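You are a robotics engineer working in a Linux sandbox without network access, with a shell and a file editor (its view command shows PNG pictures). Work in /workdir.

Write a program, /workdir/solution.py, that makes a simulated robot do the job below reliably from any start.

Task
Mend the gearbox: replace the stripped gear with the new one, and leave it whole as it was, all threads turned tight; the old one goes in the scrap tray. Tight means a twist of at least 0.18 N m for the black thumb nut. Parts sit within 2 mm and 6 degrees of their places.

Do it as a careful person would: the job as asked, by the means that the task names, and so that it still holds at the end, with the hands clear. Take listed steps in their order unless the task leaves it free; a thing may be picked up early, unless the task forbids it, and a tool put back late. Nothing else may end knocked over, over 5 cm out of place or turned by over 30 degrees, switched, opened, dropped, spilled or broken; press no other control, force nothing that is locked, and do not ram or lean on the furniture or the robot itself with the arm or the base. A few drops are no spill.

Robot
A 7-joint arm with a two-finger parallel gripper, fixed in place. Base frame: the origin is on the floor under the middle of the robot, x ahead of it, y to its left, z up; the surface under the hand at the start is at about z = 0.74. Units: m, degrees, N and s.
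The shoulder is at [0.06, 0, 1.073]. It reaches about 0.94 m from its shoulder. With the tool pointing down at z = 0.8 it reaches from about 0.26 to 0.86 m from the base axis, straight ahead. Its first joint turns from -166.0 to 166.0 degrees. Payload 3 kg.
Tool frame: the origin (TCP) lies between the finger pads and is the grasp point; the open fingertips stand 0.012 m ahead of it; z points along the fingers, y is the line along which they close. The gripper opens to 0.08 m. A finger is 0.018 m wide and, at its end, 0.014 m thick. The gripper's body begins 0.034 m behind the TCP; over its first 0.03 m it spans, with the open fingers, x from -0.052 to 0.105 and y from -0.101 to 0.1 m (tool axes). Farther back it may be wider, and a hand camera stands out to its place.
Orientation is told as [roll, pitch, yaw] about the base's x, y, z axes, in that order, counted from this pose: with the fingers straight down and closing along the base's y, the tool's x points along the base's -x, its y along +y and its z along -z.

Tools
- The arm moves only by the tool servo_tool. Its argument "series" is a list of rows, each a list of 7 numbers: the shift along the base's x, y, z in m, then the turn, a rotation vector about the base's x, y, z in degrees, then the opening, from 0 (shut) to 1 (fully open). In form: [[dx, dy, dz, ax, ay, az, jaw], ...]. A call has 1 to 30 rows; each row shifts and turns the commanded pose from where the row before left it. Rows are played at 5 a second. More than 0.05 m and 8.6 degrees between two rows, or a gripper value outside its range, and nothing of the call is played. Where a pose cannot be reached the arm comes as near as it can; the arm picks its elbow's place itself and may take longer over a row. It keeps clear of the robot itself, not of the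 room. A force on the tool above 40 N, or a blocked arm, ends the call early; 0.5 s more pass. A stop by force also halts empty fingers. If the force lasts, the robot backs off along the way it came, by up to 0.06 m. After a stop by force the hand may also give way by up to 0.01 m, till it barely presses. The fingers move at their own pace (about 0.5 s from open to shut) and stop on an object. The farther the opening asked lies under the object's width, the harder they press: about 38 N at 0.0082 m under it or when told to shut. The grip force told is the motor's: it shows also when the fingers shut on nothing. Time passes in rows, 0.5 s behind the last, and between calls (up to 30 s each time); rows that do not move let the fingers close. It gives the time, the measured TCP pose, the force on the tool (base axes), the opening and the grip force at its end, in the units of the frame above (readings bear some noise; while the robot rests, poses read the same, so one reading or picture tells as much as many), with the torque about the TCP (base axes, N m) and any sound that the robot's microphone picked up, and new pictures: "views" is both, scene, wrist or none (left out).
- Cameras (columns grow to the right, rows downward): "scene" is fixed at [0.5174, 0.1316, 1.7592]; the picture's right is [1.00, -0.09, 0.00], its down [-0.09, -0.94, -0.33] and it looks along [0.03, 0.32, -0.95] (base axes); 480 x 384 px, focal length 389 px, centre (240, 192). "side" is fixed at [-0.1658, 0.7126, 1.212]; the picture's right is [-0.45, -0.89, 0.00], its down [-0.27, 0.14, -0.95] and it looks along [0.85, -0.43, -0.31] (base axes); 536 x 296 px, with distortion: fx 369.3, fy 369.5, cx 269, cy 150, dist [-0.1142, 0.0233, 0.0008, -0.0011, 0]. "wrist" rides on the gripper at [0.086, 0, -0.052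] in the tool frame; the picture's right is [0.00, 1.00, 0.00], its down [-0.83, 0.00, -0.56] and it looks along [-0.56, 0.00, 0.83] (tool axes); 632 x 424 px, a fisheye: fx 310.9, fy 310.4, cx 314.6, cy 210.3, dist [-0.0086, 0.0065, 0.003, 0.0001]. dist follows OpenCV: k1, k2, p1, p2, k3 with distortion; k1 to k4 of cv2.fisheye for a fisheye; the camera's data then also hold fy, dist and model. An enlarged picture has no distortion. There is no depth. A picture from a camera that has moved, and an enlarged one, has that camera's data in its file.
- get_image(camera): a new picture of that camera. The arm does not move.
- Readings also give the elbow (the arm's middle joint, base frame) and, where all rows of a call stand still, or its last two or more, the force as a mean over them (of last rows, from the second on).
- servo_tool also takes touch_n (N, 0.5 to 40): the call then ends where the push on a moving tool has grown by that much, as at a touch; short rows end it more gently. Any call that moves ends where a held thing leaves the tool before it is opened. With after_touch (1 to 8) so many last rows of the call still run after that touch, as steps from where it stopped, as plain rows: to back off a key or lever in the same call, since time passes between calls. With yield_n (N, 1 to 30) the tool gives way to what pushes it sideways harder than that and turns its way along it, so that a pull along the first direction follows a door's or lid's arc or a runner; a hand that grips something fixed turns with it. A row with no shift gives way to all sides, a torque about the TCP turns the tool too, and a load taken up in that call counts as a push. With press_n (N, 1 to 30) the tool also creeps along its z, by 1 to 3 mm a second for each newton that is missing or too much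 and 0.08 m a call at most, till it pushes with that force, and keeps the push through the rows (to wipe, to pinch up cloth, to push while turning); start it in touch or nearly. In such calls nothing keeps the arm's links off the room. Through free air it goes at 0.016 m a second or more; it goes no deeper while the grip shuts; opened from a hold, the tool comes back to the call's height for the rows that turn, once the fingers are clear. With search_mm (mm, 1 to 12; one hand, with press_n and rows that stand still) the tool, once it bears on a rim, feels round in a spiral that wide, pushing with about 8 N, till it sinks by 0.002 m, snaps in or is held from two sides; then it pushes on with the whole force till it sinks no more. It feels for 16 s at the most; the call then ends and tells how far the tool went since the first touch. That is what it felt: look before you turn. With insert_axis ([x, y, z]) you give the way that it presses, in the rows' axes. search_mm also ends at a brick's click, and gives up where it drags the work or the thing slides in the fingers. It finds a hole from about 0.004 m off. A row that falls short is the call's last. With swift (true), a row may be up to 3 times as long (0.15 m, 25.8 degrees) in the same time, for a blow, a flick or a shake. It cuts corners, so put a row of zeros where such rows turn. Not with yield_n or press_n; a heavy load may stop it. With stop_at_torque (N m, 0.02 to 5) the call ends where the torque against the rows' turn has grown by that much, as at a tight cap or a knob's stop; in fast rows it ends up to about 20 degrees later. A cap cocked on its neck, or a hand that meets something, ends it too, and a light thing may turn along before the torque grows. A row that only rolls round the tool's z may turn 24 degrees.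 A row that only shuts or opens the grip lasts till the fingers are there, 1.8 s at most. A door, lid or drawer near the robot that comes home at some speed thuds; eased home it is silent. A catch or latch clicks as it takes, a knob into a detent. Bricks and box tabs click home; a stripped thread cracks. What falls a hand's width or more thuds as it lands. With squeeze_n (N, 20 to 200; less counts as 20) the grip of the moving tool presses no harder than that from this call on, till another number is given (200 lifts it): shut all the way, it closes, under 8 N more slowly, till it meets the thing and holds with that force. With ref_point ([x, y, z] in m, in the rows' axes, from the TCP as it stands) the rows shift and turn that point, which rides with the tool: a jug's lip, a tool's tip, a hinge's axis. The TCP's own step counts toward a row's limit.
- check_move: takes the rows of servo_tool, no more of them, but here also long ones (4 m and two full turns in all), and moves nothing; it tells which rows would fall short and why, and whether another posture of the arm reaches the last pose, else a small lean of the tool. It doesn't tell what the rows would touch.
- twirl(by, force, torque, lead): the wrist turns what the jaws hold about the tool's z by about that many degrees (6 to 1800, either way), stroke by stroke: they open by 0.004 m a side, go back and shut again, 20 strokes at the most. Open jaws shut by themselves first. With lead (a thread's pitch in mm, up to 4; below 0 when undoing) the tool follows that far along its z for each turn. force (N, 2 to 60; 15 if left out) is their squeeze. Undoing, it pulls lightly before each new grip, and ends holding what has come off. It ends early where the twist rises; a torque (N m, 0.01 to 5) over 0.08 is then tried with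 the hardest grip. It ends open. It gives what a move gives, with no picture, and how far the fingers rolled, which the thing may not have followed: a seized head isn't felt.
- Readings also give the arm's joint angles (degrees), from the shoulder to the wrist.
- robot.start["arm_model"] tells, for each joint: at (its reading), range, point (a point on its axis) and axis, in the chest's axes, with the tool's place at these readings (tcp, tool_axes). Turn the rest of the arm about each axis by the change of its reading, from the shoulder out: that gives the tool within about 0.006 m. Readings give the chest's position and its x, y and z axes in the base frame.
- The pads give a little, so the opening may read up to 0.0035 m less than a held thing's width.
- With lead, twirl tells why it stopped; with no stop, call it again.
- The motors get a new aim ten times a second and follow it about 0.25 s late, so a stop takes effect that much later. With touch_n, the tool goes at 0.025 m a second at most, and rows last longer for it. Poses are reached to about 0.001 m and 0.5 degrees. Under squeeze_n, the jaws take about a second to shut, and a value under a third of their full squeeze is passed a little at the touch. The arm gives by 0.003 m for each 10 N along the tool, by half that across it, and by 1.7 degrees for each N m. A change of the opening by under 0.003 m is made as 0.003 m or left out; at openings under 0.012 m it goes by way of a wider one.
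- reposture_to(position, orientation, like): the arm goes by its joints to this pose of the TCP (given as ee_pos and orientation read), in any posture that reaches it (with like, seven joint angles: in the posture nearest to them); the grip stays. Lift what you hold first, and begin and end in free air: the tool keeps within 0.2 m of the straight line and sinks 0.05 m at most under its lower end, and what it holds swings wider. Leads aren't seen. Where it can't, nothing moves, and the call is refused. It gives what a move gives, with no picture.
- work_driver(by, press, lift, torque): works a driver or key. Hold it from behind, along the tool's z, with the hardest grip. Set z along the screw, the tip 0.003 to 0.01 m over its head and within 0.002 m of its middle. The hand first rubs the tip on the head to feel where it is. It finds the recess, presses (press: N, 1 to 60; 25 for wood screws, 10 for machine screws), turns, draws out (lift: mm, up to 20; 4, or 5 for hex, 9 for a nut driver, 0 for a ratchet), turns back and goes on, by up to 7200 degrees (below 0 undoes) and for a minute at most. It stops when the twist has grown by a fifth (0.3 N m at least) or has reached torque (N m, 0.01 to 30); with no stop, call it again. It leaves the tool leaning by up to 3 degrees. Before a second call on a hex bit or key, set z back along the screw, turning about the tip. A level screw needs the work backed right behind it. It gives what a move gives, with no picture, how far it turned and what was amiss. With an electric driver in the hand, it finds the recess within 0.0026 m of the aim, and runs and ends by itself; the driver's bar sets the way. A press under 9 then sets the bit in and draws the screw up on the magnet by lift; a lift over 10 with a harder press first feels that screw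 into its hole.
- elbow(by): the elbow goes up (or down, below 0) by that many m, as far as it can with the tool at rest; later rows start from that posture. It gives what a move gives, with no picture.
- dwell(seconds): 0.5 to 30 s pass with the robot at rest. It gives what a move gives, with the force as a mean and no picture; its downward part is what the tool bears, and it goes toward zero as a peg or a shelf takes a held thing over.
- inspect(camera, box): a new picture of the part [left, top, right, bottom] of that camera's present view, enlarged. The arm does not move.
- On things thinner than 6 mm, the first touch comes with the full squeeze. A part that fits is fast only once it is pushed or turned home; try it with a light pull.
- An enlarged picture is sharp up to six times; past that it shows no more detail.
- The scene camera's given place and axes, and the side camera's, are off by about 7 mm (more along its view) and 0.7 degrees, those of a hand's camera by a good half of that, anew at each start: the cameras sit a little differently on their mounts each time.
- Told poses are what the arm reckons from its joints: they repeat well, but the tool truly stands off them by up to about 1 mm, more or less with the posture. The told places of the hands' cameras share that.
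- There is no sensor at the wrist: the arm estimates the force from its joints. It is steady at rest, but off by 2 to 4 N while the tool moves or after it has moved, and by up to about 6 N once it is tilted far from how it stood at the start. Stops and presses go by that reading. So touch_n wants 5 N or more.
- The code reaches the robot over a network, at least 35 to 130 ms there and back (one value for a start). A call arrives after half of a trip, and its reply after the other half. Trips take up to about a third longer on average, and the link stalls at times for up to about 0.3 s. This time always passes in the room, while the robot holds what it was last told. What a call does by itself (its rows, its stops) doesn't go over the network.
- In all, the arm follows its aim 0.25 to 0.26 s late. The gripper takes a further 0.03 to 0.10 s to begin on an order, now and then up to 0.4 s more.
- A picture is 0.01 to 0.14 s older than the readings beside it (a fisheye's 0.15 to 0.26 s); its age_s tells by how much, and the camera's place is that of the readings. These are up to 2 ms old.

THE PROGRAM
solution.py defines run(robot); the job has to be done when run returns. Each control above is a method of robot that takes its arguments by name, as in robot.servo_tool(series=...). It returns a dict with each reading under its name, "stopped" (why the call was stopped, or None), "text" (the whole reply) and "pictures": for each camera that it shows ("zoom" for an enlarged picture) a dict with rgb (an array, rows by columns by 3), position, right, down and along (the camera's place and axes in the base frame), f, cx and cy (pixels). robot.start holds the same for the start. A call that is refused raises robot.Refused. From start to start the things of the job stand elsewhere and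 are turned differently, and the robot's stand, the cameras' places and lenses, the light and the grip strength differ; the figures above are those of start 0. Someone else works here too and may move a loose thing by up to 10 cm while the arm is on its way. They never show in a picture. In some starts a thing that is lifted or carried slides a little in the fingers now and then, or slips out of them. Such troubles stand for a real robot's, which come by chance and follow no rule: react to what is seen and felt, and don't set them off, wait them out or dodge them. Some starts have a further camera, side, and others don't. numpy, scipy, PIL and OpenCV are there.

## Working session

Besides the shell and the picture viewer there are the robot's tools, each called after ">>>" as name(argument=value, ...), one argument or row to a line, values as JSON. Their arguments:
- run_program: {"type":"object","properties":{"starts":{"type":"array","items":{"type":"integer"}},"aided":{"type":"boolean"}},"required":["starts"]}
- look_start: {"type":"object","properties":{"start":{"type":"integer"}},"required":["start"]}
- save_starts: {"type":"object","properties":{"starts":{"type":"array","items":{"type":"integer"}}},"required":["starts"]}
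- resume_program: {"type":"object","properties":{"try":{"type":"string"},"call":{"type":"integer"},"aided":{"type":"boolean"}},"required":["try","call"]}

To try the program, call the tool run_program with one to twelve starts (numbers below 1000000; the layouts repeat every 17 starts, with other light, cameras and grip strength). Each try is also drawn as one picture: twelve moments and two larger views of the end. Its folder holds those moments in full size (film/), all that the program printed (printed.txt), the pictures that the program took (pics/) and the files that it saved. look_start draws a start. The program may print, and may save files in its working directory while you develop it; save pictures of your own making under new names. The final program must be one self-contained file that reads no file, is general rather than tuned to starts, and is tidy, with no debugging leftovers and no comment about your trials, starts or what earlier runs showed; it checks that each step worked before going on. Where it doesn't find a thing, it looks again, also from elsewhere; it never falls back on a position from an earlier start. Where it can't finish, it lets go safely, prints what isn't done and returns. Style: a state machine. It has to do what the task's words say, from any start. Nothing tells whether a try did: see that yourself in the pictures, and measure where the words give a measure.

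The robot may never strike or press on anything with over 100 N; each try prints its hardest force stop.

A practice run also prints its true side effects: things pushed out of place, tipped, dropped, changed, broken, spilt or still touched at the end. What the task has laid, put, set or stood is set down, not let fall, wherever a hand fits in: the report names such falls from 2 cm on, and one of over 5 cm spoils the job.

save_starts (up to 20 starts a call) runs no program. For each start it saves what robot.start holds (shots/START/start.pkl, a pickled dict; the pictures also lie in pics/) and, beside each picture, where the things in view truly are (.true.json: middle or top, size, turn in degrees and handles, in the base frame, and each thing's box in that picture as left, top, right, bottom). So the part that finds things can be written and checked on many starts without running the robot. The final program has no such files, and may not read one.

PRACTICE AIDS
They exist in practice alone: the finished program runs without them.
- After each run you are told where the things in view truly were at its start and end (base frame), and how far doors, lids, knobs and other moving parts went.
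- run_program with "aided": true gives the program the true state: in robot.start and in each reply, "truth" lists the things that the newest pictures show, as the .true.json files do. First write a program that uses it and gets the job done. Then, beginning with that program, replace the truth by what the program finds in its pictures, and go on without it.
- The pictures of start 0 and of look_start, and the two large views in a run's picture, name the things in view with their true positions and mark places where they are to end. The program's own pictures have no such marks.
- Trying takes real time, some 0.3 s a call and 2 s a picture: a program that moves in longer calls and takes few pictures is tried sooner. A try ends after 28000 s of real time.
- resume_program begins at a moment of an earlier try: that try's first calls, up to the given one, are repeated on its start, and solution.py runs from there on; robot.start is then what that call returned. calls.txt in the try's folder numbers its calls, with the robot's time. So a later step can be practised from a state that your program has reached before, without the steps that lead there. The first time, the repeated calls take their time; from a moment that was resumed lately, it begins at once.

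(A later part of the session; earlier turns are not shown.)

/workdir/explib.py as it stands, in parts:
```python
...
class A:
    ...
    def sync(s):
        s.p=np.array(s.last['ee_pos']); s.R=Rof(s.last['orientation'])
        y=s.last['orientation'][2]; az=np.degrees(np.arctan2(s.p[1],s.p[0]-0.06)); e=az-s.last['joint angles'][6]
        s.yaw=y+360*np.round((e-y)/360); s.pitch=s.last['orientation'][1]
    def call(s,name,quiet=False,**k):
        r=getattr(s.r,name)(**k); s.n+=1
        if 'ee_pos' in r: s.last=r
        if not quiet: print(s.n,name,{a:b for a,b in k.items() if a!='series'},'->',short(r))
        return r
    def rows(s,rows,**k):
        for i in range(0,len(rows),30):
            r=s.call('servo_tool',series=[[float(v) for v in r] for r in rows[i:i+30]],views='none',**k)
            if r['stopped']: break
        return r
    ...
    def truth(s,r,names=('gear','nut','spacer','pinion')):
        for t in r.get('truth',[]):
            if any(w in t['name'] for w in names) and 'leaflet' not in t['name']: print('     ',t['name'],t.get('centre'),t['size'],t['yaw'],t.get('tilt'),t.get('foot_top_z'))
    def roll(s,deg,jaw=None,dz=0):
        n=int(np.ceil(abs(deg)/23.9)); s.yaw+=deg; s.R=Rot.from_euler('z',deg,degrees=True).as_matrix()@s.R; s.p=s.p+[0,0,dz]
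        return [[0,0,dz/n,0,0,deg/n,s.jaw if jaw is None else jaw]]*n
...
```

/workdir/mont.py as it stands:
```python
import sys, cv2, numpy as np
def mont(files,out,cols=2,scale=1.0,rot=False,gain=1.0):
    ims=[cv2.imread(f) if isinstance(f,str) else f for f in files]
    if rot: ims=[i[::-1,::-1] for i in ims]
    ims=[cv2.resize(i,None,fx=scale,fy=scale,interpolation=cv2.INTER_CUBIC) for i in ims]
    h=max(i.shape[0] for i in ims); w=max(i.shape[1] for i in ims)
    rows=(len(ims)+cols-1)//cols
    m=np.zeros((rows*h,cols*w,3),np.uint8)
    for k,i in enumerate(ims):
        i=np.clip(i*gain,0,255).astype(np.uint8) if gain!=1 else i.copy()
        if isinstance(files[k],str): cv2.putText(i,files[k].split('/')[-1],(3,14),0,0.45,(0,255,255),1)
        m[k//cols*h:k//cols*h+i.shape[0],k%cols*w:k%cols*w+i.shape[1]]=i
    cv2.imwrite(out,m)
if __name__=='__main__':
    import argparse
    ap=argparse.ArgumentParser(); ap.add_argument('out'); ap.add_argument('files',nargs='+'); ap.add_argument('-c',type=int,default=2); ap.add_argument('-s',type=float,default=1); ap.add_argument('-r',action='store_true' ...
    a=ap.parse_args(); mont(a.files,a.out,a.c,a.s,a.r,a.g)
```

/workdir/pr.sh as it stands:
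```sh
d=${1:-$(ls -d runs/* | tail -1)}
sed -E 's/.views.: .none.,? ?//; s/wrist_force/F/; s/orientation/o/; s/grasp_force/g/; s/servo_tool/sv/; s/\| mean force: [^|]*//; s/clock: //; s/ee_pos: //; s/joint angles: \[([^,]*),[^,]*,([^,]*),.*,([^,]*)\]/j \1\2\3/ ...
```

```bash
cd /workdir; sh pr.sh | sed -E 's/ j -?[0-9. -]*//' | awk 'NR>2' | grep -v '0.531,-0.09'
```

```text
7 sv {} -> 416.7 [0.6399,-0.0123,0.8502] o: [-0.1,0.2,89.8] F: [0.6,4.4,1.3] M: [-0.51,0.18,-0.06] w: 0.0337 g: 42.0stops so far: 1,the hardest at 75 N
9 sv {} -> 418.6 [0.6406,-0.0121,0.8249] o: [-0.1,0.2,89.9] F: [-0.6,3.2,1.9] M: [-0.29,-0.07,-0.04] w: 0.0337 g: 41.4stops so far: 1,the hardest at 75 N
      gearbox top plate [0.641,-0.011,0.817] [0.156,0.034,0.008] -90.0 0 [0.813,0.821]
11 sv {'touch_n': 8} -> 420.8 [0.6404,-0.0123,0.8017] o: [0.0,0.0,90.0] F: [-1.2,1.1,2.5] M: [-0.2,0.07,-0.05] w: 0.0337 g: 42.4stops so far: 1,the hardest at 75 N stopped in row 8: touch
      gearbox top plate [0.64,-0.012,0.794] [0.156,0.034,0.008] -90.0 0 [0.79,0.798]
13 sv {} -> 421.8 [0.6404,-0.0123,0.8017] o: [0.0,0.0,90.0] F: [0.5,1.4,1.3] M: [0.0,0.05,-0.04] w: 0.0496 g: 0.0stops so far: 1,the hardest at 75 N
14 sv {} -> 422.8 [0.64,-0.0125,0.8619] o: [0.0,0.1,90.0] F: [-0.3,0.8,1.8] M: [0.09,-0.06,-0.11] w: 0.0496 g: 0.0stops so far: 1,the hardest at 75 N
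17 sv {} -> 428.2 [0.5341,0.0701,0.755] o: [0.3,0.2,-0.3] F: [0.4,3.0,0.2] M: [-0.19,0.12,0.05] w: 0.0398 g: 0.0stops so far: 1,the hardest at 75 N
18 sv {'squeeze_n': 40} -> 429.2 [0.5338,0.0704,0.7549] o: [0.3,0.2,-0.3] F: [-0.3,2.8,0.5] M: [-0.17,0.04,-0.02] w: 0.0245 g: 41.5stops so far: 1,the hardest at 75 N
20 sv {} -> 434.7 [0.6405,0.0558,0.8501] o: [0.2,0.0,149.6] F: [1.2,1.2,-0.4] M: [-0.06,0.4,-0.2] w: 0.0245 g: 42.0stops so far: 1,the hardest at 75 N
22 sv {} -> 436.6 [0.6397,0.0559,0.8296] o: [0.2,0.0,150.0] F: [-0.3,1.9,0.1] M: [-0.08,0.08,0.02] w: 0.0245 g: 42.1stops so far: 1,the hardest at 75 N
      black thumb nut [0.64,0.056,0.822] [0.026,0.026,0.014] 107.0 0 [0.815,0.829]
24 sv {'touch_n': 6} -> 438.4 [0.6397,0.0557,0.8183] o: [0.1,0.0,150.0] F: [0.2,-0.1,2.2] M: [0.05,0.19,-0.02] w: 0.0245 g: 42.0stops so far: 1,the hardest at 75 N stopped in row 6: touch
      black thumb nut [0.64,0.056,0.811] [0.026,0.026,0.014] 107.0 0 [0.804,0.818]
26 sv {'squeeze_n': 40,'stop_at_torque': 0.15} -> 440.3 [0.64,0.0558,0.8182] o: [-0.2,-0.1,87.3] F: [2.2,3.6,3.0] M: [-0.32,0.21,-0.04] w: 0.0245 g: 42.2stops so far: 1,the hardest at 75 N stopped in row 5: the torque grew by the amount asked; the commanded pose is now the measured one
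      black thumb nut [0.64,0.056,0.811] [0.026,0.026,0.014] 44.0 0 [0.804,0.818]
28 dwell {'seconds': 0.5} -> 441.4 [0.64,0.0558,0.8182] o: [-0.2,-0.1,87.4] F: [1.9,3.9,2.8] M: [-0.31,0.23,-0.06] w: 0.0245 g: 41.9stops so far: 1,the hardest at 75 N
29 sv {'squeeze_n': 200} -> 442.5 [0.64,0.0558,0.8182] o: [-0.2,-0.1,85.5] F: [0.8,1.9,3.1] M: [-0.17,0.23,0.02] w: 0.0245 g: 42.6stops so far: 1,the hardest at 75 N
30 sv {'squeeze_n': 200} -> 443.7 [0.64,0.0558,0.8182] o: [-0.2,-0.1,83.2] F: [0.7,1.5,0.8] M: [-0.22,0.22,0.03] w: 0.0245 g: 41.4stops so far: 1,the hardest at 75 N
31 sv {'squeeze_n': 200} -> 444.8 [0.64,0.0558,0.8182] o: [-0.2,-0.1,81.4] F: [0.7,2.7,1.2] M: [-0.27,0.25,-0.02] w: 0.0245 g: 41.3stops so far: 1,the hardest at 75 N
32 sv {'squeeze_n': 200} -> 446.0 [0.64,0.0557,0.8182] o: [-0.2,-0.1,79.3] F: [0.7,3.5,0.7] M: [-0.29,0.15,-0.06] w: 0.0245 g: 42.3stops so far: 1,the hardest at 75 N
33 sv {'squeeze_n': 200} -> 447.1 [0.64,0.0557,0.8182] o: [-0.2,-0.1,77.5] F: [1.6,4.0,1.5] M: [-0.28,0.22,-0.05] w: 0.0245 g: 42.7stops so far: 1,the hardest at 75 N
34 sv {'squeeze_n': 200} -> 448.2 [0.64,0.0557,0.8182] o: [-0.2,-0.1,75.3] F: [2.3,4.3,1.2] M: [-0.3,0.26,0.09] w: 0.0245 g: 41.6stops so far: 1,the hardest at 75 N
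35 sv {'squeeze_n': 200} -> 449.4 [0.6401,0.0557,0.8182] o: [-0.2,-0.1,73.4] F: [2.3,4.0,1.0] M: [-0.35,0.33,0.06] w: 0.0245 g: 42.4stops so far: 1,the hardest at 75 N
36 sv {'squeeze_n': 200} -> 450.5 [0.6401,0.0557,0.8182] o: [-0.2,-0.1,71.3] F: [2.3,3.5,0.3] M: [-0.35,0.26,0.08] w: 0.0245 g: 42.1stops so far: 1,the hardest at 75 N
37 sv {'squeeze_n': 200} -> 451.7 [0.6401,0.0557,0.8182] o: [-0.2,-0.1,69.4] F: [2.8,3.9,-0.3] M: [-0.32,0.39,0.05] w: 0.0245 g: 42.1stops so far: 1,the hardest at 75 N
38 sv {'squeeze_n': 200} -> 452.8 [0.6401,0.0557,0.8182] o: [-0.2,-0.1,67.2] F: [2.2,4.2,0.0] M: [-0.36,0.22,0.03] w: 0.0245 g: 42.0stops so far: 1,the hardest at 75 N
      black thumb nut [0.64,0.056,0.811] [0.026,0.026,0.014] 24.0 0 [0.804,0.818]
```

```bash
cd /workdir; sh pr.sh | head -4; sh pr.sh runs/008_start8 | tail -12 | head -3
```

```text
4 sv {} -> 412.4 [0.4595,-0.0131,0.752] o: [0.0,0.1,89.9] F: [-2.6,1.4,7.9] M: [-0.17,-0.17,-0.17] w: 0.0598 g: 0.0 j -49.2 34.7 -44.1 stops so far: 1,the hardest at 75 N stopped in row 5: the force on the tool passed its limit at 75 N (the readings are from after the stop); the commanded pose is now the measured one
5 sv {'squeeze_n': 60} -> 413.8 [0.4594,-0.0131,0.752] o: [0.0,0.1,89.9] F: [0.6,2.7,1.8] M: [-0.1,0.07,-0.17] w: 0.0337 g: 41.8 j -49.2 34.7 -44.1 stops so far: 1,the hardest at 75 N
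7 sv {} -> 416.7 [0.6399,-0.0123,0.8502] o: [-0.1,0.2,89.8] F: [0.6,4.4,1.3] M: [-0.51,0.18,-0.06] w: 0.0337 g: 42.0 j -47.4 46.9 -65.1 stops so far: 1,the hardest at 75 N
9 sv {} -> 418.6 [0.6406,-0.0121,0.8249] o: [-0.1,0.2,89.9] F: [-0.6,3.2,1.9] M: [-0.29,-0.07,-0.04] w: 0.0337 g: 41.4 j -45.1 44.0 -63.6 stops so far: 1,the hardest at 75 N
      double gear [0.64,-0.007,0.775] [0.043,0.042,0.029] -43.0 0 [0.76,0.789]
      input pinion [0.64,0.027,0.774] [0.023,0.022,0.029] -90.0 0 [0.76,0.789]
54 sv {} -> 400.2 [0.6397,-0.0072,0.7889] o: [0.0,0.2,137.8] F: [1.3,1.3,-0.7] M: [-0.12,0.23,-0.04] w: 0.0299 g: 0.0 j -51.0 50.4 -102.6
```

```bash
cd /workdir
tail -1 runs/009_start8/calls.txt; cat > e1.py <<'EOF'
def run(robot):
    a=A(robot)
    a.jaw=0.45
    a.rows([[0,0,0,0,0,0,0.45]]+a.roll(150-a.yaw,0.45),quiet=True)
    for k in range(13):
        r=a.rows([[0,0,0,0,0,0,0.0]]+a.roll(-210,0.0,-0.00058),squeeze_n=25,stop_at_torque=0.3)
        if k in (0,1,2,8,9,10,11) or r['stopped']: a.truth(a.call('get_image',camera='wrist',quiet=True),['nut'])
        if r['stopped']: a.sync(); break
        r=a.rows([[0,0,0,0,0,0,0.45]]+a.roll(210,0.45),quiet=True)
    a.call('dwell',seconds=0.5)
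    a.jaw=0
    for k in range(14): 
        a.rows(a.roll(-3)+[[0]*7]*2,squeeze_n=200)
        if k%3==2: a.truth(a.call('get_image',camera='wrist',quiet=True),['nut'])
    a.truth(a.call('get_image',camera='wrist',quiet=True),['nut'])
    for k in range(10): 
        a.rows(a.roll(2)+[[0]*7]*2,squeeze_n=200)
    a.truth(a.call('get_image',camera='wrist',quiet=True),['nut'])
EOF
cat explib.py e1.py > solution.py
```

```text
239 452.9 s get_image
```

>>> resume_program(
  try="009_start8",
  call=239,
  aided=true,
)

```text
start 8: the program ran to its end; ended at 543 s after 57 calls; force stops 1, the hardest at 75 N; side effects: gear nut is still touched; picture: runs/010_start8/film.png
truly, at the start (base frame, m): new gear middle [0.651, 0.14, 0.75], turned -170.0 degrees; double gear middle [0.64, -0.007, 0.774], turned -90.0 degrees; input pinion middle [0.64, 0.027, 0.774], turned -90.0 degrees; gearbox top plate middle [0.64, -0.012, 0.794], turned -90.0 degrees; black thumb nut middle [0.64, 0.056, 0.805], turned -90.0 degrees; black thumb nut middle [0.64, -0.08, 0.805], turned -90.0 degrees; stripped gear middle [0.64, -0.042, 0.77], turned -90.0 degrees; scrap tray top [0.625, -0.22, 0.744], turned 33.0 degrees; long side board middle [0.535, 0.298, 0.761], turned -90.0 degrees
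truly, at the end (base frame, m): new gear middle [0.64, -0.043, 0.77], turned -90.0 degrees; shaft collar middle [0.64, -0.042, 0.784], turned -90.0 degrees; double gear middle [0.64, -0.007, 0.774], turned -43.0 degrees; input pinion middle [0.64, 0.027, 0.774], turned -90.0 degrees; gearbox top plate middle [0.64, -0.012, 0.794], turned -90.0 degrees; black thumb nut middle [0.64, 0.056, 0.805], turned 99.0 degrees; black thumb nut middle [0.531, -0.09, 0.747], turned -104.0 degrees; stripped gear middle [0.625, -0.22, 0.754], turned -180.0 degrees; scrap tray top [0.625, -0.22, 0.744], turned 33.0 degrees; canopy hoop middle [0.795, 0.172, 0.763], turned -90.0 degrees; canopy hoop middle [0.795, 0.216, 0.763], turned -90.0 degrees; mudguard middle [0.635, 0.303, 0.756], turned -90.0 degrees; long side board middle [0.579, 0.298, 0.761], turned -90.0 degrees; mudguard middle [0.693, 0.303, 0.756], turned -90.0 degrees; long side board middle [0.535, 0.298, 0.761], turned -90.0 degrees; scrap tray middle [0.625, -0.22, 0.751], turned 33.0 degrees
ueeze_n': 200} -> clock: 536.0 | ee_pos: [0.6398, 0.0548, 0.8102] | orientation: [0.0, -0.2, -73.8] | wrist_force: [0.1, 2.6, 0.1] | moment: [-0.18, -0.12, -0.17] | opening: 0.0248 | grasp_force: 39.7 | joint angles: [-10.2, 30.9, 15.1, 119.4, -15.3, 31.4, 89.7] | stops so far: 1, the hardest at 75 N
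51 servo_tool {'views': 'none', 'squeeze_n': 200} -> clock: 537.1 | ee_pos: [0.6398, 0.0548, 0.8102] | orientation: [0.0, -0.2, -72.3] | wrist_force: [-1.4, 2.3, -1.2] | moment: [-0.16, -0.25, -0.28] | opening: 0.0245 | grasp_force: 39.6 | joint angles: [-10.5, 30.9, 15.3, 119.4, -15.5, 31.4, 88.3] | stops so far: 1, the hardest at 75 N
52 servo_tool {'views': 'none', 'squeeze_n': 200} -> clock: 538.2 | ee_pos: [0.6398, 0.0548, 0.8102] | orientation: [0.1, -0.2, -70.5] | wrist_force: [0.5, 1.9, -0.9] | moment: [-0.29, 0.04, -0.22] | opening: 0.0245 | grasp_force: 39.3 | joint angles: [-10.8, 31.0, 15.6, 119.4, -15.8, 31.4, 86.7] | stops so far: 1, the hardest at 75 N
53 servo_tool {'views': 'none', 'squeeze_n': 200} -> clock: 539.4 | ee_pos: [0.6399, 0.0547, 0.8102] | orientation: [0.0, -0.2, -68.6] | wrist_force: [-2.1, 1.9, 0.4] | moment: [-0.13, -0.37, -0.37] | opening: 0.0245 | grasp_force: 39.8 | joint angles: [-11.2, 31.1, 15.9, 119.3, -16.1, 31.5, 85.0] | stops so far: 1, the hardest at 75 N
54 servo_tool {'views': 'none', 'squeeze_n': 200} -> clock: 540.5 | ee_pos: [0.6399, 0.0546, 0.8101] | orientation: [0.0, -0.2, -66.3] | wrist_force: [-1.5, 2.0, 2.9] | moment: [-0.33, 0.09, -0.51] | opening: 0.0248 | grasp_force: 39.1 | joint angles: [-11.6, 31.1, 16.3, 119.3, -16.4, 31.6, 83.0] | stops so far: 1, the hardest at 75 N
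55 servo_tool {'views': 'none', 'squeeze_n': 200} -> clock: 541.7 | ee_pos: [0.6399, 0.0546, 0.8101] | orientation: [0.0, -0.2, -64.6] | wrist_force: [2.5, 3.3, 1.3] | moment: [-0.33, -0.03, -0.25] | opening: 0.0248 | grasp_force: 40.4 | joint angles: [-11.9, 31.2, 16.6, 119.3, -16.7, 31.6, 81.4] | stops so far: 1, the hardest at 75 N
56 servo_tool {'views': 'none', 'squeeze_n': 200} -> clock: 542.8 | ee_pos: [0.64, 0.0546, 0.8101] | orientation: [0.0, -0.2, -62.3] | wrist_force: [0.1, 1.6, 1.0] | moment: [0.09, -0.22, -0.29] | opening: 0.0248 | grasp_force: 39.4 | joint angles: [-12.3, 31.3, 17.0, 119.2, -17.1, 31.7, 79.3] | stops so far: 1, the hardest at 75 N
      black thumb nut [0.64, 0.056, 0.805] [0.026, 0.026, 0.014] 99.0 0 [0.798, 0.812]
      black thumb nut [0.531, -0.09, 0.747] [0.026, 0.026, 0.014] -104.0 0 [0.74, 0.754]
```

```bash
cd /workdir; sh pr.sh | sed -E 's/ j -?[0-9. -]*//; s/stops so far: 1,the hardest at 75 N//' | grep -v '0.531,-0.09' | head -60
```

```text
3 sv {'squeeze_n': 25,'stop_at_torque': 0.3} -> 458.4 [0.64,0.0552,0.8174] o: [-0.1,-0.3,-60.2] F: [-0.5,2.3,-0.6] M: [-0.04,0.07,0.0] w: 0.0252 g: 23.6
      black thumb nut [0.64,0.056,0.81] [0.026,0.026,0.014] 173.0 0 [0.803,0.817]
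6 sv {'squeeze_n': 25,'stop_at_torque': 0.3} -> 464.6 [0.64,0.0552,0.8172] o: [-0.1,-0.2,-60.5] F: [-1.3,4.2,4.3] M: [-0.24,0.01,0.02] w: 0.0252 g: 23.7
      black thumb nut [0.64,0.056,0.81] [0.026,0.026,0.014] -37.0 0 [0.803,0.817]
9 sv {'squeeze_n': 25,'stop_at_torque': 0.3} -> 470.1 [0.6401,0.0554,0.8163] o: [0.0,-0.1,-60.3] F: [-0.5,2.9,3.9] M: [-0.08,0.28,-0.08] w: 0.0252 g: 22.6
      black thumb nut [0.64,0.056,0.809] [0.026,0.026,0.014] 112.0 0 [0.802,0.816]
12 sv {'squeeze_n': 25,'stop_at_torque': 0.3} -> 476.1 [0.6401,0.0551,0.8148] o: [-0.1,0.0,-60.3] F: [-1.5,0.7,1.4] M: [-0.11,-0.06,-0.06] w: 0.0252 g: 24.2
14 sv {'squeeze_n': 25,'stop_at_torque': 0.3} -> 482.6 [0.6398,0.0559,0.8142] o: [-0.1,-0.1,-60.0] F: [0.5,2.4,2.7] M: [-0.18,0.03,-0.14] w: 0.0252 g: 22.9
16 sv {'squeeze_n': 25,'stop_at_torque': 0.3} -> 490.2 [0.6399,0.0552,0.8131] o: [-0.2,-0.3,-59.9] F: [0.2,2.4,2.6] M: [-0.24,0.21,-0.03] w: 0.0252 g: 23.7
18 sv {'squeeze_n': 25,'stop_at_torque': 0.3} -> 495.9 [0.6398,0.0556,0.812] o: [0.0,0.0,-60.2] F: [-0.2,1.7,-0.6] M: [0.08,0.0,-0.13] w: 0.0252 g: 23.8
20 sv {'squeeze_n': 25,'stop_at_torque': 0.3} -> 501.6 [0.64,0.0552,0.8121] o: [0.0,0.0,-60.3] F: [-0.7,3.9,4.0] M: [-0.21,0.01,-0.04] w: 0.0248 g: 23.7
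22 sv {'squeeze_n': 25,'stop_at_torque': 0.3} -> 508.1 [0.6398,0.0555,0.8107] o: [-0.3,-0.2,-60.0] F: [-1.6,2.5,2.4] M: [-0.12,0.01,-0.11] w: 0.0248 g: 23.1
      black thumb nut [0.64,0.056,0.805] [0.026,0.026,0.014] -73.0 0 [0.798,0.812]
25 sv {'squeeze_n': 25,'stop_at_torque': 0.3} -> 514.0 [0.6402,0.0548,0.8101] o: [0.0,-0.2,-40.4] F: [2.4,3.0,2.0] M: [-0.06,-0.17,-0.12] w: 0.0252 g: 22.5 stopped in row 10: the torque grew by the amount asked; the commanded pose is now the measured one
      black thumb nut [0.64,0.056,0.805] [0.026,0.026,0.014] 102.0 0 [0.798,0.812]
27 dwell {'seconds': 0.5} -> 515.1 [0.6402,0.0548,0.8101] o: [0.0,-0.2,-40.0] F: [1.4,3.8,1.1] M: [-0.31,0.12,-0.21] w: 0.0252 g: 21.8
28 sv {'squeeze_n': 200} -> 516.2 [0.6402,0.0548,0.8101] o: [0.0,-0.3,-42.4] F: [0.7,3.4,0.6] M: [-0.19,-0.19,0.18] w: 0.0252 g: 41.0
29 sv {'squeeze_n': 200} -> 517.4 [0.6401,0.0547,0.8101] o: [0.0,-0.2,-45.5] F: [0.9,1.9,0.3] M: [0.01,-0.16,0.06] w: 0.0252 g: 42.2
30 sv {'squeeze_n': 200} -> 518.5 [0.6401,0.0548,0.8101] o: [0.0,-0.2,-48.4] F: [0.0,2.0,0.7] M: [0.07,-0.22,0.28] w: 0.0252 g: 42.0
      black thumb nut [0.64,0.056,0.805] [0.026,0.026,0.014] 100.0 0 [0.798,0.812]
32 sv {'squeeze_n': 200} -> 519.7 [0.6401,0.0547,0.8101] o: [0.0,-0.2,-51.7] F: [-2.5,0.8,2.6] M: [0.06,-0.05,0.04] w: 0.0252 g: 41.9
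33 sv {'squeeze_n': 200} -> 520.8 [0.64,0.0547,0.8101] o: [0.0,-0.2,-54.7] F: [1.8,2.1,-0.3] M: [-0.08,-0.01,0.2] w: 0.0252 g: 41.6
34 sv {'squeeze_n': 200} -> 522.0 [0.64,0.0547,0.8101] o: [0.0,-0.2,-58.0] F: [-1.8,1.1,4.2] M: [0.02,0.24,-0.14] w: 0.0248 g: 41.1
      black thumb nut [0.64,0.056,0.805] [0.026,0.026,0.014] 99.0 0 [0.798,0.812]
36 sv {'squeeze_n': 200} -> 523.2 [0.64,0.0546,0.8102] o: [0.0,-0.2,-61.0] F: [-1.0,2.6,2.6] M: [-0.15,0.08,-0.07] w: 0.0248 g: 39.8
37 sv {'squeeze_n': 200} -> 524.3 [0.6399,0.0547,0.8102] o: [0.0,-0.2,-63.7] F: [-1.0,2.2,3.2] M: [-0.1,0.21,-0.08] w: 0.0248 g: 39.3
38 sv {'squeeze_n': 200} -> 525.5 [0.6399,0.0547,0.8102] o: [0.0,-0.2,-66.6] F: [1.5,3.7,1.3] M: [-0.4,0.52,0.09] w: 0.0245 g: 39.2
      black thumb nut [0.64,0.056,0.805] [0.026,0.026,0.014] 99.0 0 [0.798,0.812]
40 sv {'squeeze_n': 200} -> 526.7 [0.6399,0.0546,0.8101] o: [0.0,-0.2,-69.4] F: [0.1,3.2,-0.1] M: [-0.24,-0.17,0.38] w: 0.0248 g: 39.9
41 sv {'squeeze_n': 200} -> 527.8 [0.6398,0.0547,0.8101] o: [0.0,-0.2,-72.4] F: [-0.3,1.8,-0.4] M: [-0.19,-0.29,0.42] w: 0.0248 g: 39.9
42 sv {'squeeze_n': 200} -> 529.0 [0.6398,0.0548,0.8101] o: [0.0,-0.2,-75.2] F: [1.5,3.2,1.3] M: [-0.18,0.51,0.28] w: 0.0248 g: 40.0
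      black thumb nut [0.64,0.056,0.805] [0.026,0.026,0.014] 94.0 0 [0.798,0.812]
44 sv {'squeeze_n': 200} -> 530.2 [0.6398,0.0546,0.8101] o: [0.0,-0.2,-78.6] F: [-2.2,2.4,3.2] M: [-0.01,-0.27,0.39] w: 0.0248 g: 41.2
45 sv {'squeeze_n': 200} -> 531.3 [0.6397,0.055,0.8101] o: [0.0,-0.2,-81.3] F: [1.0,3.9,1.7] M: [-0.06,-0.27,0.14] w: 0.0252 g: 41.5
      black thumb nut [0.64,0.056,0.805] [0.026,0.026,0.014] 94.0 0 [0.798,0.812]
47 sv {'squeeze_n': 200} -> 532.5 [0.6397,0.0548,0.8101] o: [0.0,-0.2,-80.1] F: [-3.1,2.2,3.9] M: [-0.14,-0.25,-0.07] w: 0.0252 g: 41.3
48 sv {'squeeze_n': 200} -> 533.7 [0.6398,0.0546,0.8101] o: [0.1,-0.2,-78.0] F: [2.1,3.2,2.3] M: [-0.22,0.27,-0.23] w: 0.0248 g: 40.3
49 sv {'squeeze_n': 200} -> 534.8 [0.6398,0.0545,0.8101] o: [0.0,-0.2,-75.9] F: [-2.3,1.3,3.9] M: [-0.17,0.11,-0.06] w: 0.0248 g: 40.5
50 sv {'squeeze_n': 200} -> 536.0 [0.6398,0.0548,0.8102] o: [0.0,-0.2,-73.8] F: [0.1,2.6,0.1] M: [-0.18,-0.12,-0.17] w: 0.0248 g: 39.7
51 sv {'squeeze_n': 200} -> 537.1 [0.6398,0.0548,0.8102] o: [0.0,-0.2,-72.3] F: [-1.4,2.3,-1.2] M: [-0.16,-0.25,-0.28] w: 0.0245 g: 39.6
52 sv {'squeeze_n': 200} -> 538.2 [0.6398,0.0548,0.8102] o: [0.1,-0.2,-70.5] F: [0.5,1.9,-0.9] M: [-0.29,0.04,-0.22] w: 0.0245 g: 39.3
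53 sv {'squeeze_n': 200} -> 539.4 [0.6399,0.0547,0.8102] o: [0.0,-0.2,-68.6] F: [-2.1,1.9,0.4] M: [-0.13,-0.37,-0.37] w: 0.0245 g: 39.8
54 sv {'squeeze_n': 200} -> 540.5 [0.6399,0.0546,0.8101] o: [0.0,-0.2,-66.3] F: [-1.5,2.0,2.9] M: [-0.33,0.09,-0.51] w: 0.0248 g: 39.1
55 sv {'squeeze_n': 200} -> 541.7 [0.6399,0.0546,0.8101] o: [0.0,-0.2,-64.6] F: [2.5,3.3,1.3] M: [-0.33,-0.03,-0.25] w: 0.0248 g: 40.4
56 sv {'squeeze_n': 200} -> 542.8 [0.64,0.0546,0.8101] o: [0.0,-0.2,-62.3] F: [0.1,1.6,1.0] M: [0.09,-0.22,-0.29] w: 0.0248 g: 39.4
      black thumb nut [0.64,0.056,0.805] [0.026,0.026,0.014] 99.0 0 [0.798,0.812]
```

```bash
cd /workdir
grep -n -A2 '^26[3-6] ' runs/010_start8/calls.txt | head; cat > e1.py <<'EOF'
def run(robot):
    a=A(robot)
    a.jaw=0.45
    a.rows([[0,0,0,0,0,0,0.45]])
    a.rows([[0,0,0.00014,0,0,0,0.45]]*30)
    a.rows([[0,0,-0.0001,0,0,0,0.45]]*8+a.roll(100-a.yaw,0.45)); a.sync()
    a.truth(a.call('get_image',camera='wrist',quiet=True),['nut'])
    for tq in (0.25,0.35,0.6,2.0):
        r=a.call('twirl',by=90,force=25,torque=tq,lead=1.0)
        print({k:v for k,v in r.items() if k not in ('text','truth','pictures')} if tq==0.25 else '')
        a.truth(a.call('get_image',camera='wrist',quiet=True),['nut'])
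EOF
cat explib.py e1.py > solution.py
```

```text
263:263 510.9 s servo_tool
264:264 514.0 s servo_tool
265:265 514.0 s get_image
266:266 515.1 s dwell
267-267 516.2 s servo_tool
268-268 517.4 s servo_tool
```

>>> resume_program(
  try="010_start8",
  call=263,
  aided=true,
)

```text
start 8: the program ran to its end; ended at 572 s after 13 calls; force stops 0; side effects: none; picture: runs/011_start8/film.png
truly, at the start (base frame, m): new gear middle [0.651, 0.14, 0.75], turned -170.0 degrees; double gear middle [0.64, -0.007, 0.774], turned -90.0 degrees; input pinion middle [0.64, 0.027, 0.774], turned -90.0 degrees; gearbox top plate middle [0.64, -0.012, 0.794], turned -90.0 degrees; black thumb nut middle [0.64, 0.056, 0.805], turned -90.0 degrees; black thumb nut middle [0.64, -0.08, 0.805], turned -90.0 degrees; stripped gear middle [0.64, -0.042, 0.77], turned -90.0 degrees; scrap tray top [0.625, -0.22, 0.744], turned 33.0 degrees; long side board middle [0.535, 0.298, 0.761], turned -90.0 degrees
truly, at the end (base frame, m): new gear middle [0.64, -0.043, 0.77], turned -90.0 degrees; double gear middle [0.64, -0.007, 0.774], turned -43.0 degrees; input pinion middle [0.64, 0.027, 0.774], turned -90.0 degrees; gearbox top plate middle [0.64, -0.012, 0.794], turned -90.0 degrees; black thumb nut middle [0.64, 0.056, 0.805], turned 102.0 degrees; black thumb nut middle [0.531, -0.09, 0.747], turned -104.0 degrees; stripped gear middle [0.625, -0.22, 0.754], turned -180.0 degrees; scrap tray top [0.625, -0.22, 0.744], turned 33.0 degrees; canopy hoop middle [0.795, 0.172, 0.763], turned -90.0 degrees; canopy hoop middle [0.795, 0.216, 0.763], turned -90.0 degrees; mudguard middle [0.635, 0.303, 0.756], turned -90.0 degrees; long side board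 middle [0.579, 0.298, 0.761], turned -90.0 degrees; mudguard middle [0.693, 0.303, 0.756], turned -90.0 degrees; long side board middle [0.535, 0.298, 0.761], turned -90.0 degrees; scrap tray middle [0.625, -0.22, 0.751], turned 33.0 degrees; short end board middle [0.747, 0.313, 0.756], turned 0.0 degrees
es: [-16.4, 31.6, 21.0, 119.4, -20.2, 32.2, 9.0] | stops so far: 1, the hardest at 75 N | fingers rolled: 90.0 | strokes: 2
{'stopped': None, 'clock': 529.5, 'ee_pos': [0.6398, 0.0552, 0.8124], 'orientation': [0.2, -0.2, 10.0], 'wrist_force': [2.5, 2.3, -0.7], 'mean force': [1.98, 1.89, -0.45], 'moment': [-0.06, 0.36, -0.2], 'opening': 0.0391, 'grasp_force': 0.0, 'joint angles': [-16.4, 31.6, 21.0, 119.4, -20.2, 32.2, 9.0], 'elbow': [0.2897, -0.037, 1.302], 'chest position': [0.0001, -0.0, 1.0731], 'chest axes': [[1.0, 0.0, 0.0], [0.0, 1.0, 0.0], [0.0, 0.0, 1.0]], 'stops so far': '1, the hardest at 75 N', 'fingers rolled': 90.0, 'strokes': 2}
      black thumb nut [0.64, 0.056, 0.805] [0.026, 0.026, 0.014] -163.0 0 [0.798, 0.812]
      black thumb nut [0.531, -0.09, 0.747] [0.026, 0.026, 0.014] -104.0 0 [0.74, 0.754]
8 twirl {'by': 90, 'force': 25, 'torque': 0.35, 'lead': 1.0} -> clock: 537.0 | ee_pos: [0.6402, 0.0559, 0.8124] | orientation: [0.2, 0.1, -79.9] | wrist_force: [-0.1, 1.5, 1.8] | moment: [-0.08, -0.08, -0.13] | opening: 0.0398 | grasp_force: 0.0 | joint angles: [8.7, 29.6, -3.1, 119.8, 3.2, 30.6, 83.2] | stops so far: 1, the hardest at 75 N | fingers rolled: 90.0 | strokes: 2

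      black thumb nut [0.64, 0.056, 0.805] [0.026, 0.026, 0.014] 114.0 0 [0.798, 0.812]
      black thumb nut [0.531, -0.09, 0.747] [0.026, 0.026, 0.014] -104.0 0 [0.74, 0.754]
10 twirl {'by': 90, 'force': 25, 'torque': 0.6, 'lead': 1.0} -> clock: 551.7 | ee_pos: [0.64, 0.055, 0.8122] | orientation: [0.1, 0.3, -109.5] | wrist_force: [1.0, 3.5, -0.1] | moment: [-0.27, 0.07, 0.0] | opening: 0.0394 | grasp_force: 0.1 | joint angles: [25.1, 31.3, -19.1, 119.4, 19.2, 32.0, 101.8] | stops so far: 1, the hardest at 75 N | fingers rolled: 90.0 | strokes: 2

      black thumb nut [0.64, 0.056, 0.805] [0.026, 0.026, 0.014] 102.0 0 [0.798, 0.812]
      black thumb nut [0.531, -0.09, 0.747] [0.026, 0.026, 0.014] -104.0 0 [0.74, 0.754]
12 twirl {'by': 90, 'force': 25, 'torque': 2.0, 'lead': 1.0} -> clock: 572.4 | ee_pos: [0.6399, 0.0551, 0.8124] | orientation: [0.4, 0.0, -79.1] | wrist_force: [0.8, 3.8, 0.8] | moment: [-0.28, 0.08, -0.07] | opening: 0.0394 | grasp_force: 0.1 | joint angles: [19.7, 30.3, -13.7, 119.8, 13.6, 30.9, 75.2] | stops so far: 1, the hardest at 75 N | fingers rolled: 90.0 | strokes: 2

      black thumb nut [0.64, 0.056, 0.805] [0.026, 0.026, 0.014] 102.0 0 [0.798, 0.812]
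      black thumb nut [0.531, -0.09, 0.747] [0.026, 0.026, 0.014] -104.0 0 [0.74, 0.754]
```

```bash
cd /workdir; sh pr.sh | sed -E 's/ j -?[0-9. -]*//; s/stops so far: 1,the hardest at 75 N//' | grep -v '0.531,-0.09' | head -60
```

```text
2 sv {} -> 512.7 [0.6398,0.056,0.8107] o: [-0.1,0.2,150.1] F: [-0.2,3.0,0.9] M: [-0.21,0.06,-0.03] w: 0.0357 g: 0.0
3 sv {} -> 519.2 [0.64,0.056,0.8135] o: [-0.1,0.2,150.1] F: [0.2,2.1,0.2] M: [-0.14,0.11,-0.23] w: 0.0357 g: 0.0
4 sv {} -> 522.0 [0.6401,0.0557,0.8128] o: [-0.1,0.0,99.7] F: [0.5,2.6,1.0] M: [-0.22,0.13,-0.15] w: 0.0357 g: 0.1
      black thumb nut [0.64,0.056,0.805] [0.026,0.026,0.014] -73.0 0 [0.798,0.812]
6 twirl {'by': 90,'force': 25,'torque': 0.25,'lead': 1.0} -> 529.5 [0.6398,0.0552,0.8124] o: [0.2,-0.2,10.0] F: [2.5,2.3,-0.7] M: [-0.06,0.36,-0.2] w: 0.0391 g: 0.0 fingers rolled: 90.0 strokes: 2
{'stopped': None,'clock': 529.5,'ee_pos': [0.6398,0.0552,0.8124],'o': [0.2,-0.2,10.0],'F': [2.5,2.3,-0.7],'mean force': [1.98,1.89,-0.45],'M': [-0.06,0.36,-0.2],'w': 0.0391,'g': 0.0,'joint angles': [-16.4,31.6,21.0,119.4,-20.2,32.2,9.0],'elbow': [0.2897,-0.037,1.302],'chest position': [0.0001,-0.0,1.0731],'chest axes': [[1.0,0.0,0.0],[0.0,1.0,0.0],[0.0,0.0,1.0]],'stops so far': '1,the hardest at 75 N','fingers rolled': 90.0,'strokes': 2}
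      black thumb nut [0.64,0.056,0.805] [0.026,0.026,0.014] -163.0 0 [0.798,0.812]
8 twirl {'by': 90,'force': 25,'torque': 0.35,'lead': 1.0} -> 537.0 [0.6402,0.0559,0.8124] o: [0.2,0.1,-79.9] F: [-0.1,1.5,1.8] M: [-0.08,-0.08,-0.13] w: 0.0398 g: 0.0 fingers rolled: 90.0 strokes: 2

      black thumb nut [0.64,0.056,0.805] [0.026,0.026,0.014] 114.0 0 [0.798,0.812]
10 twirl {'by': 90,'force': 25,'torque': 0.6,'lead': 1.0} -> 551.7 [0.64,0.055,0.8122] o: [0.1,0.3,-109.5] F: [1.0,3.5,-0.1] M: [-0.27,0.07,0.0] w: 0.0394 g: 0.1 fingers rolled: 90.0 strokes: 2

      black thumb nut [0.64,0.056,0.805] [0.026,0.026,0.014] 102.0 0 [0.798,0.812]
12 twirl {'by': 90,'force': 25,'torque': 2.0,'lead': 1.0} -> 572.4 [0.6399,0.0551,0.8124] o: [0.4,0.0,-79.1] F: [0.8,3.8,0.8] M: [-0.28,0.08,-0.07] w: 0.0394 g: 0.1 fingers rolled: 90.0 strokes: 2

      black thumb nut [0.64,0.056,0.805] [0.026,0.026,0.014] 102.0 0 [0.798,0.812]
```

```bash
cd /workdir
mkdir -p src; cat > dev.py <<'EOF'
import json, glob, numpy as np, cv2
def load(path):
    d=json.load(open(path.replace('.png','.json')))
    d={k:(np.array(v,float) if isinstance(v,list) else v) for k,v in d.items()}
    d['rgb']=cv2.imread(path)[...,::-1].copy(); return d
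EOF
python3 - <<'EOF'
import sys; sys.path.insert(0,'/workdir')
from dev import *
P='/workdir/runs/007_start8/pics/'
import mont
a=cv2.imread(P+'168_zoom.png'); b=cv2.imread(P+'128_zoom.png')
mont.mont([a,b],'/workdir/tmp/a.png',2,1.6,True,1.3)
for n in ('168','128','143','092','094'): print(n,open(P+n+'_zoom.json').read(), cv2.imread(P+n+'_zoom.png').shape)
EOF
```

```text
168 {"position": [0.5636, 0.141, 0.8512], "right": [0.0044, 1.0, 0.002], "down": [0.8248, -0.0047, 0.5654], "along": [0.5654, -0.0008, -0.8248], "f": 1128.1, "cx": 322.4, "cy": 180.0, "age_s": 0.183} (632, 632, 3)
128 {"position": [0.4419, 0.0196, 0.872], "right": [0.0043, 1.0, 0.0024], "down": [0.8264, -0.0049, 0.5631], "along": [0.5631, -0.0004, -0.8264], "f": 1265.3, "cx": 309.6, "cy": 259.6, "age_s": 0.189} (632, 632, 3)
143 {"position": [0.4435, -0.0395, 0.8549], "right": [-0.0013, 1.0, 0.0015], "down": [0.8269, 0.0002, 0.5625], "along": [0.5625, 0.0019, -0.8269], "f": 1797.4, "cx": 319.4, "cy": 190.5, "age_s": 0.187} (632, 632, 3)
092 {"position": [0.5525, -0.0117, 0.9212], "right": [0.0055, 1.0, 0.0043], "down": [0.8255, -0.0069, 0.5644], "along": [0.5644, 0.0005, -0.8255], "f": 425.0, "cx": 317.3, "cy": 325.8, "age_s": 0.188} (632, 632, 3)
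094 {"position": [0.6387, -0.0982, 0.922], "right": [-1.0, 0.0051, -0.0012], "down": [0.0036, 0.8274, 0.5617], "along": [0.0039, 0.5616, -0.8274], "f": 425.5, "cx": 320.8, "cy": 329.3, "age_s": 0.162} (632, 632, 3)
```

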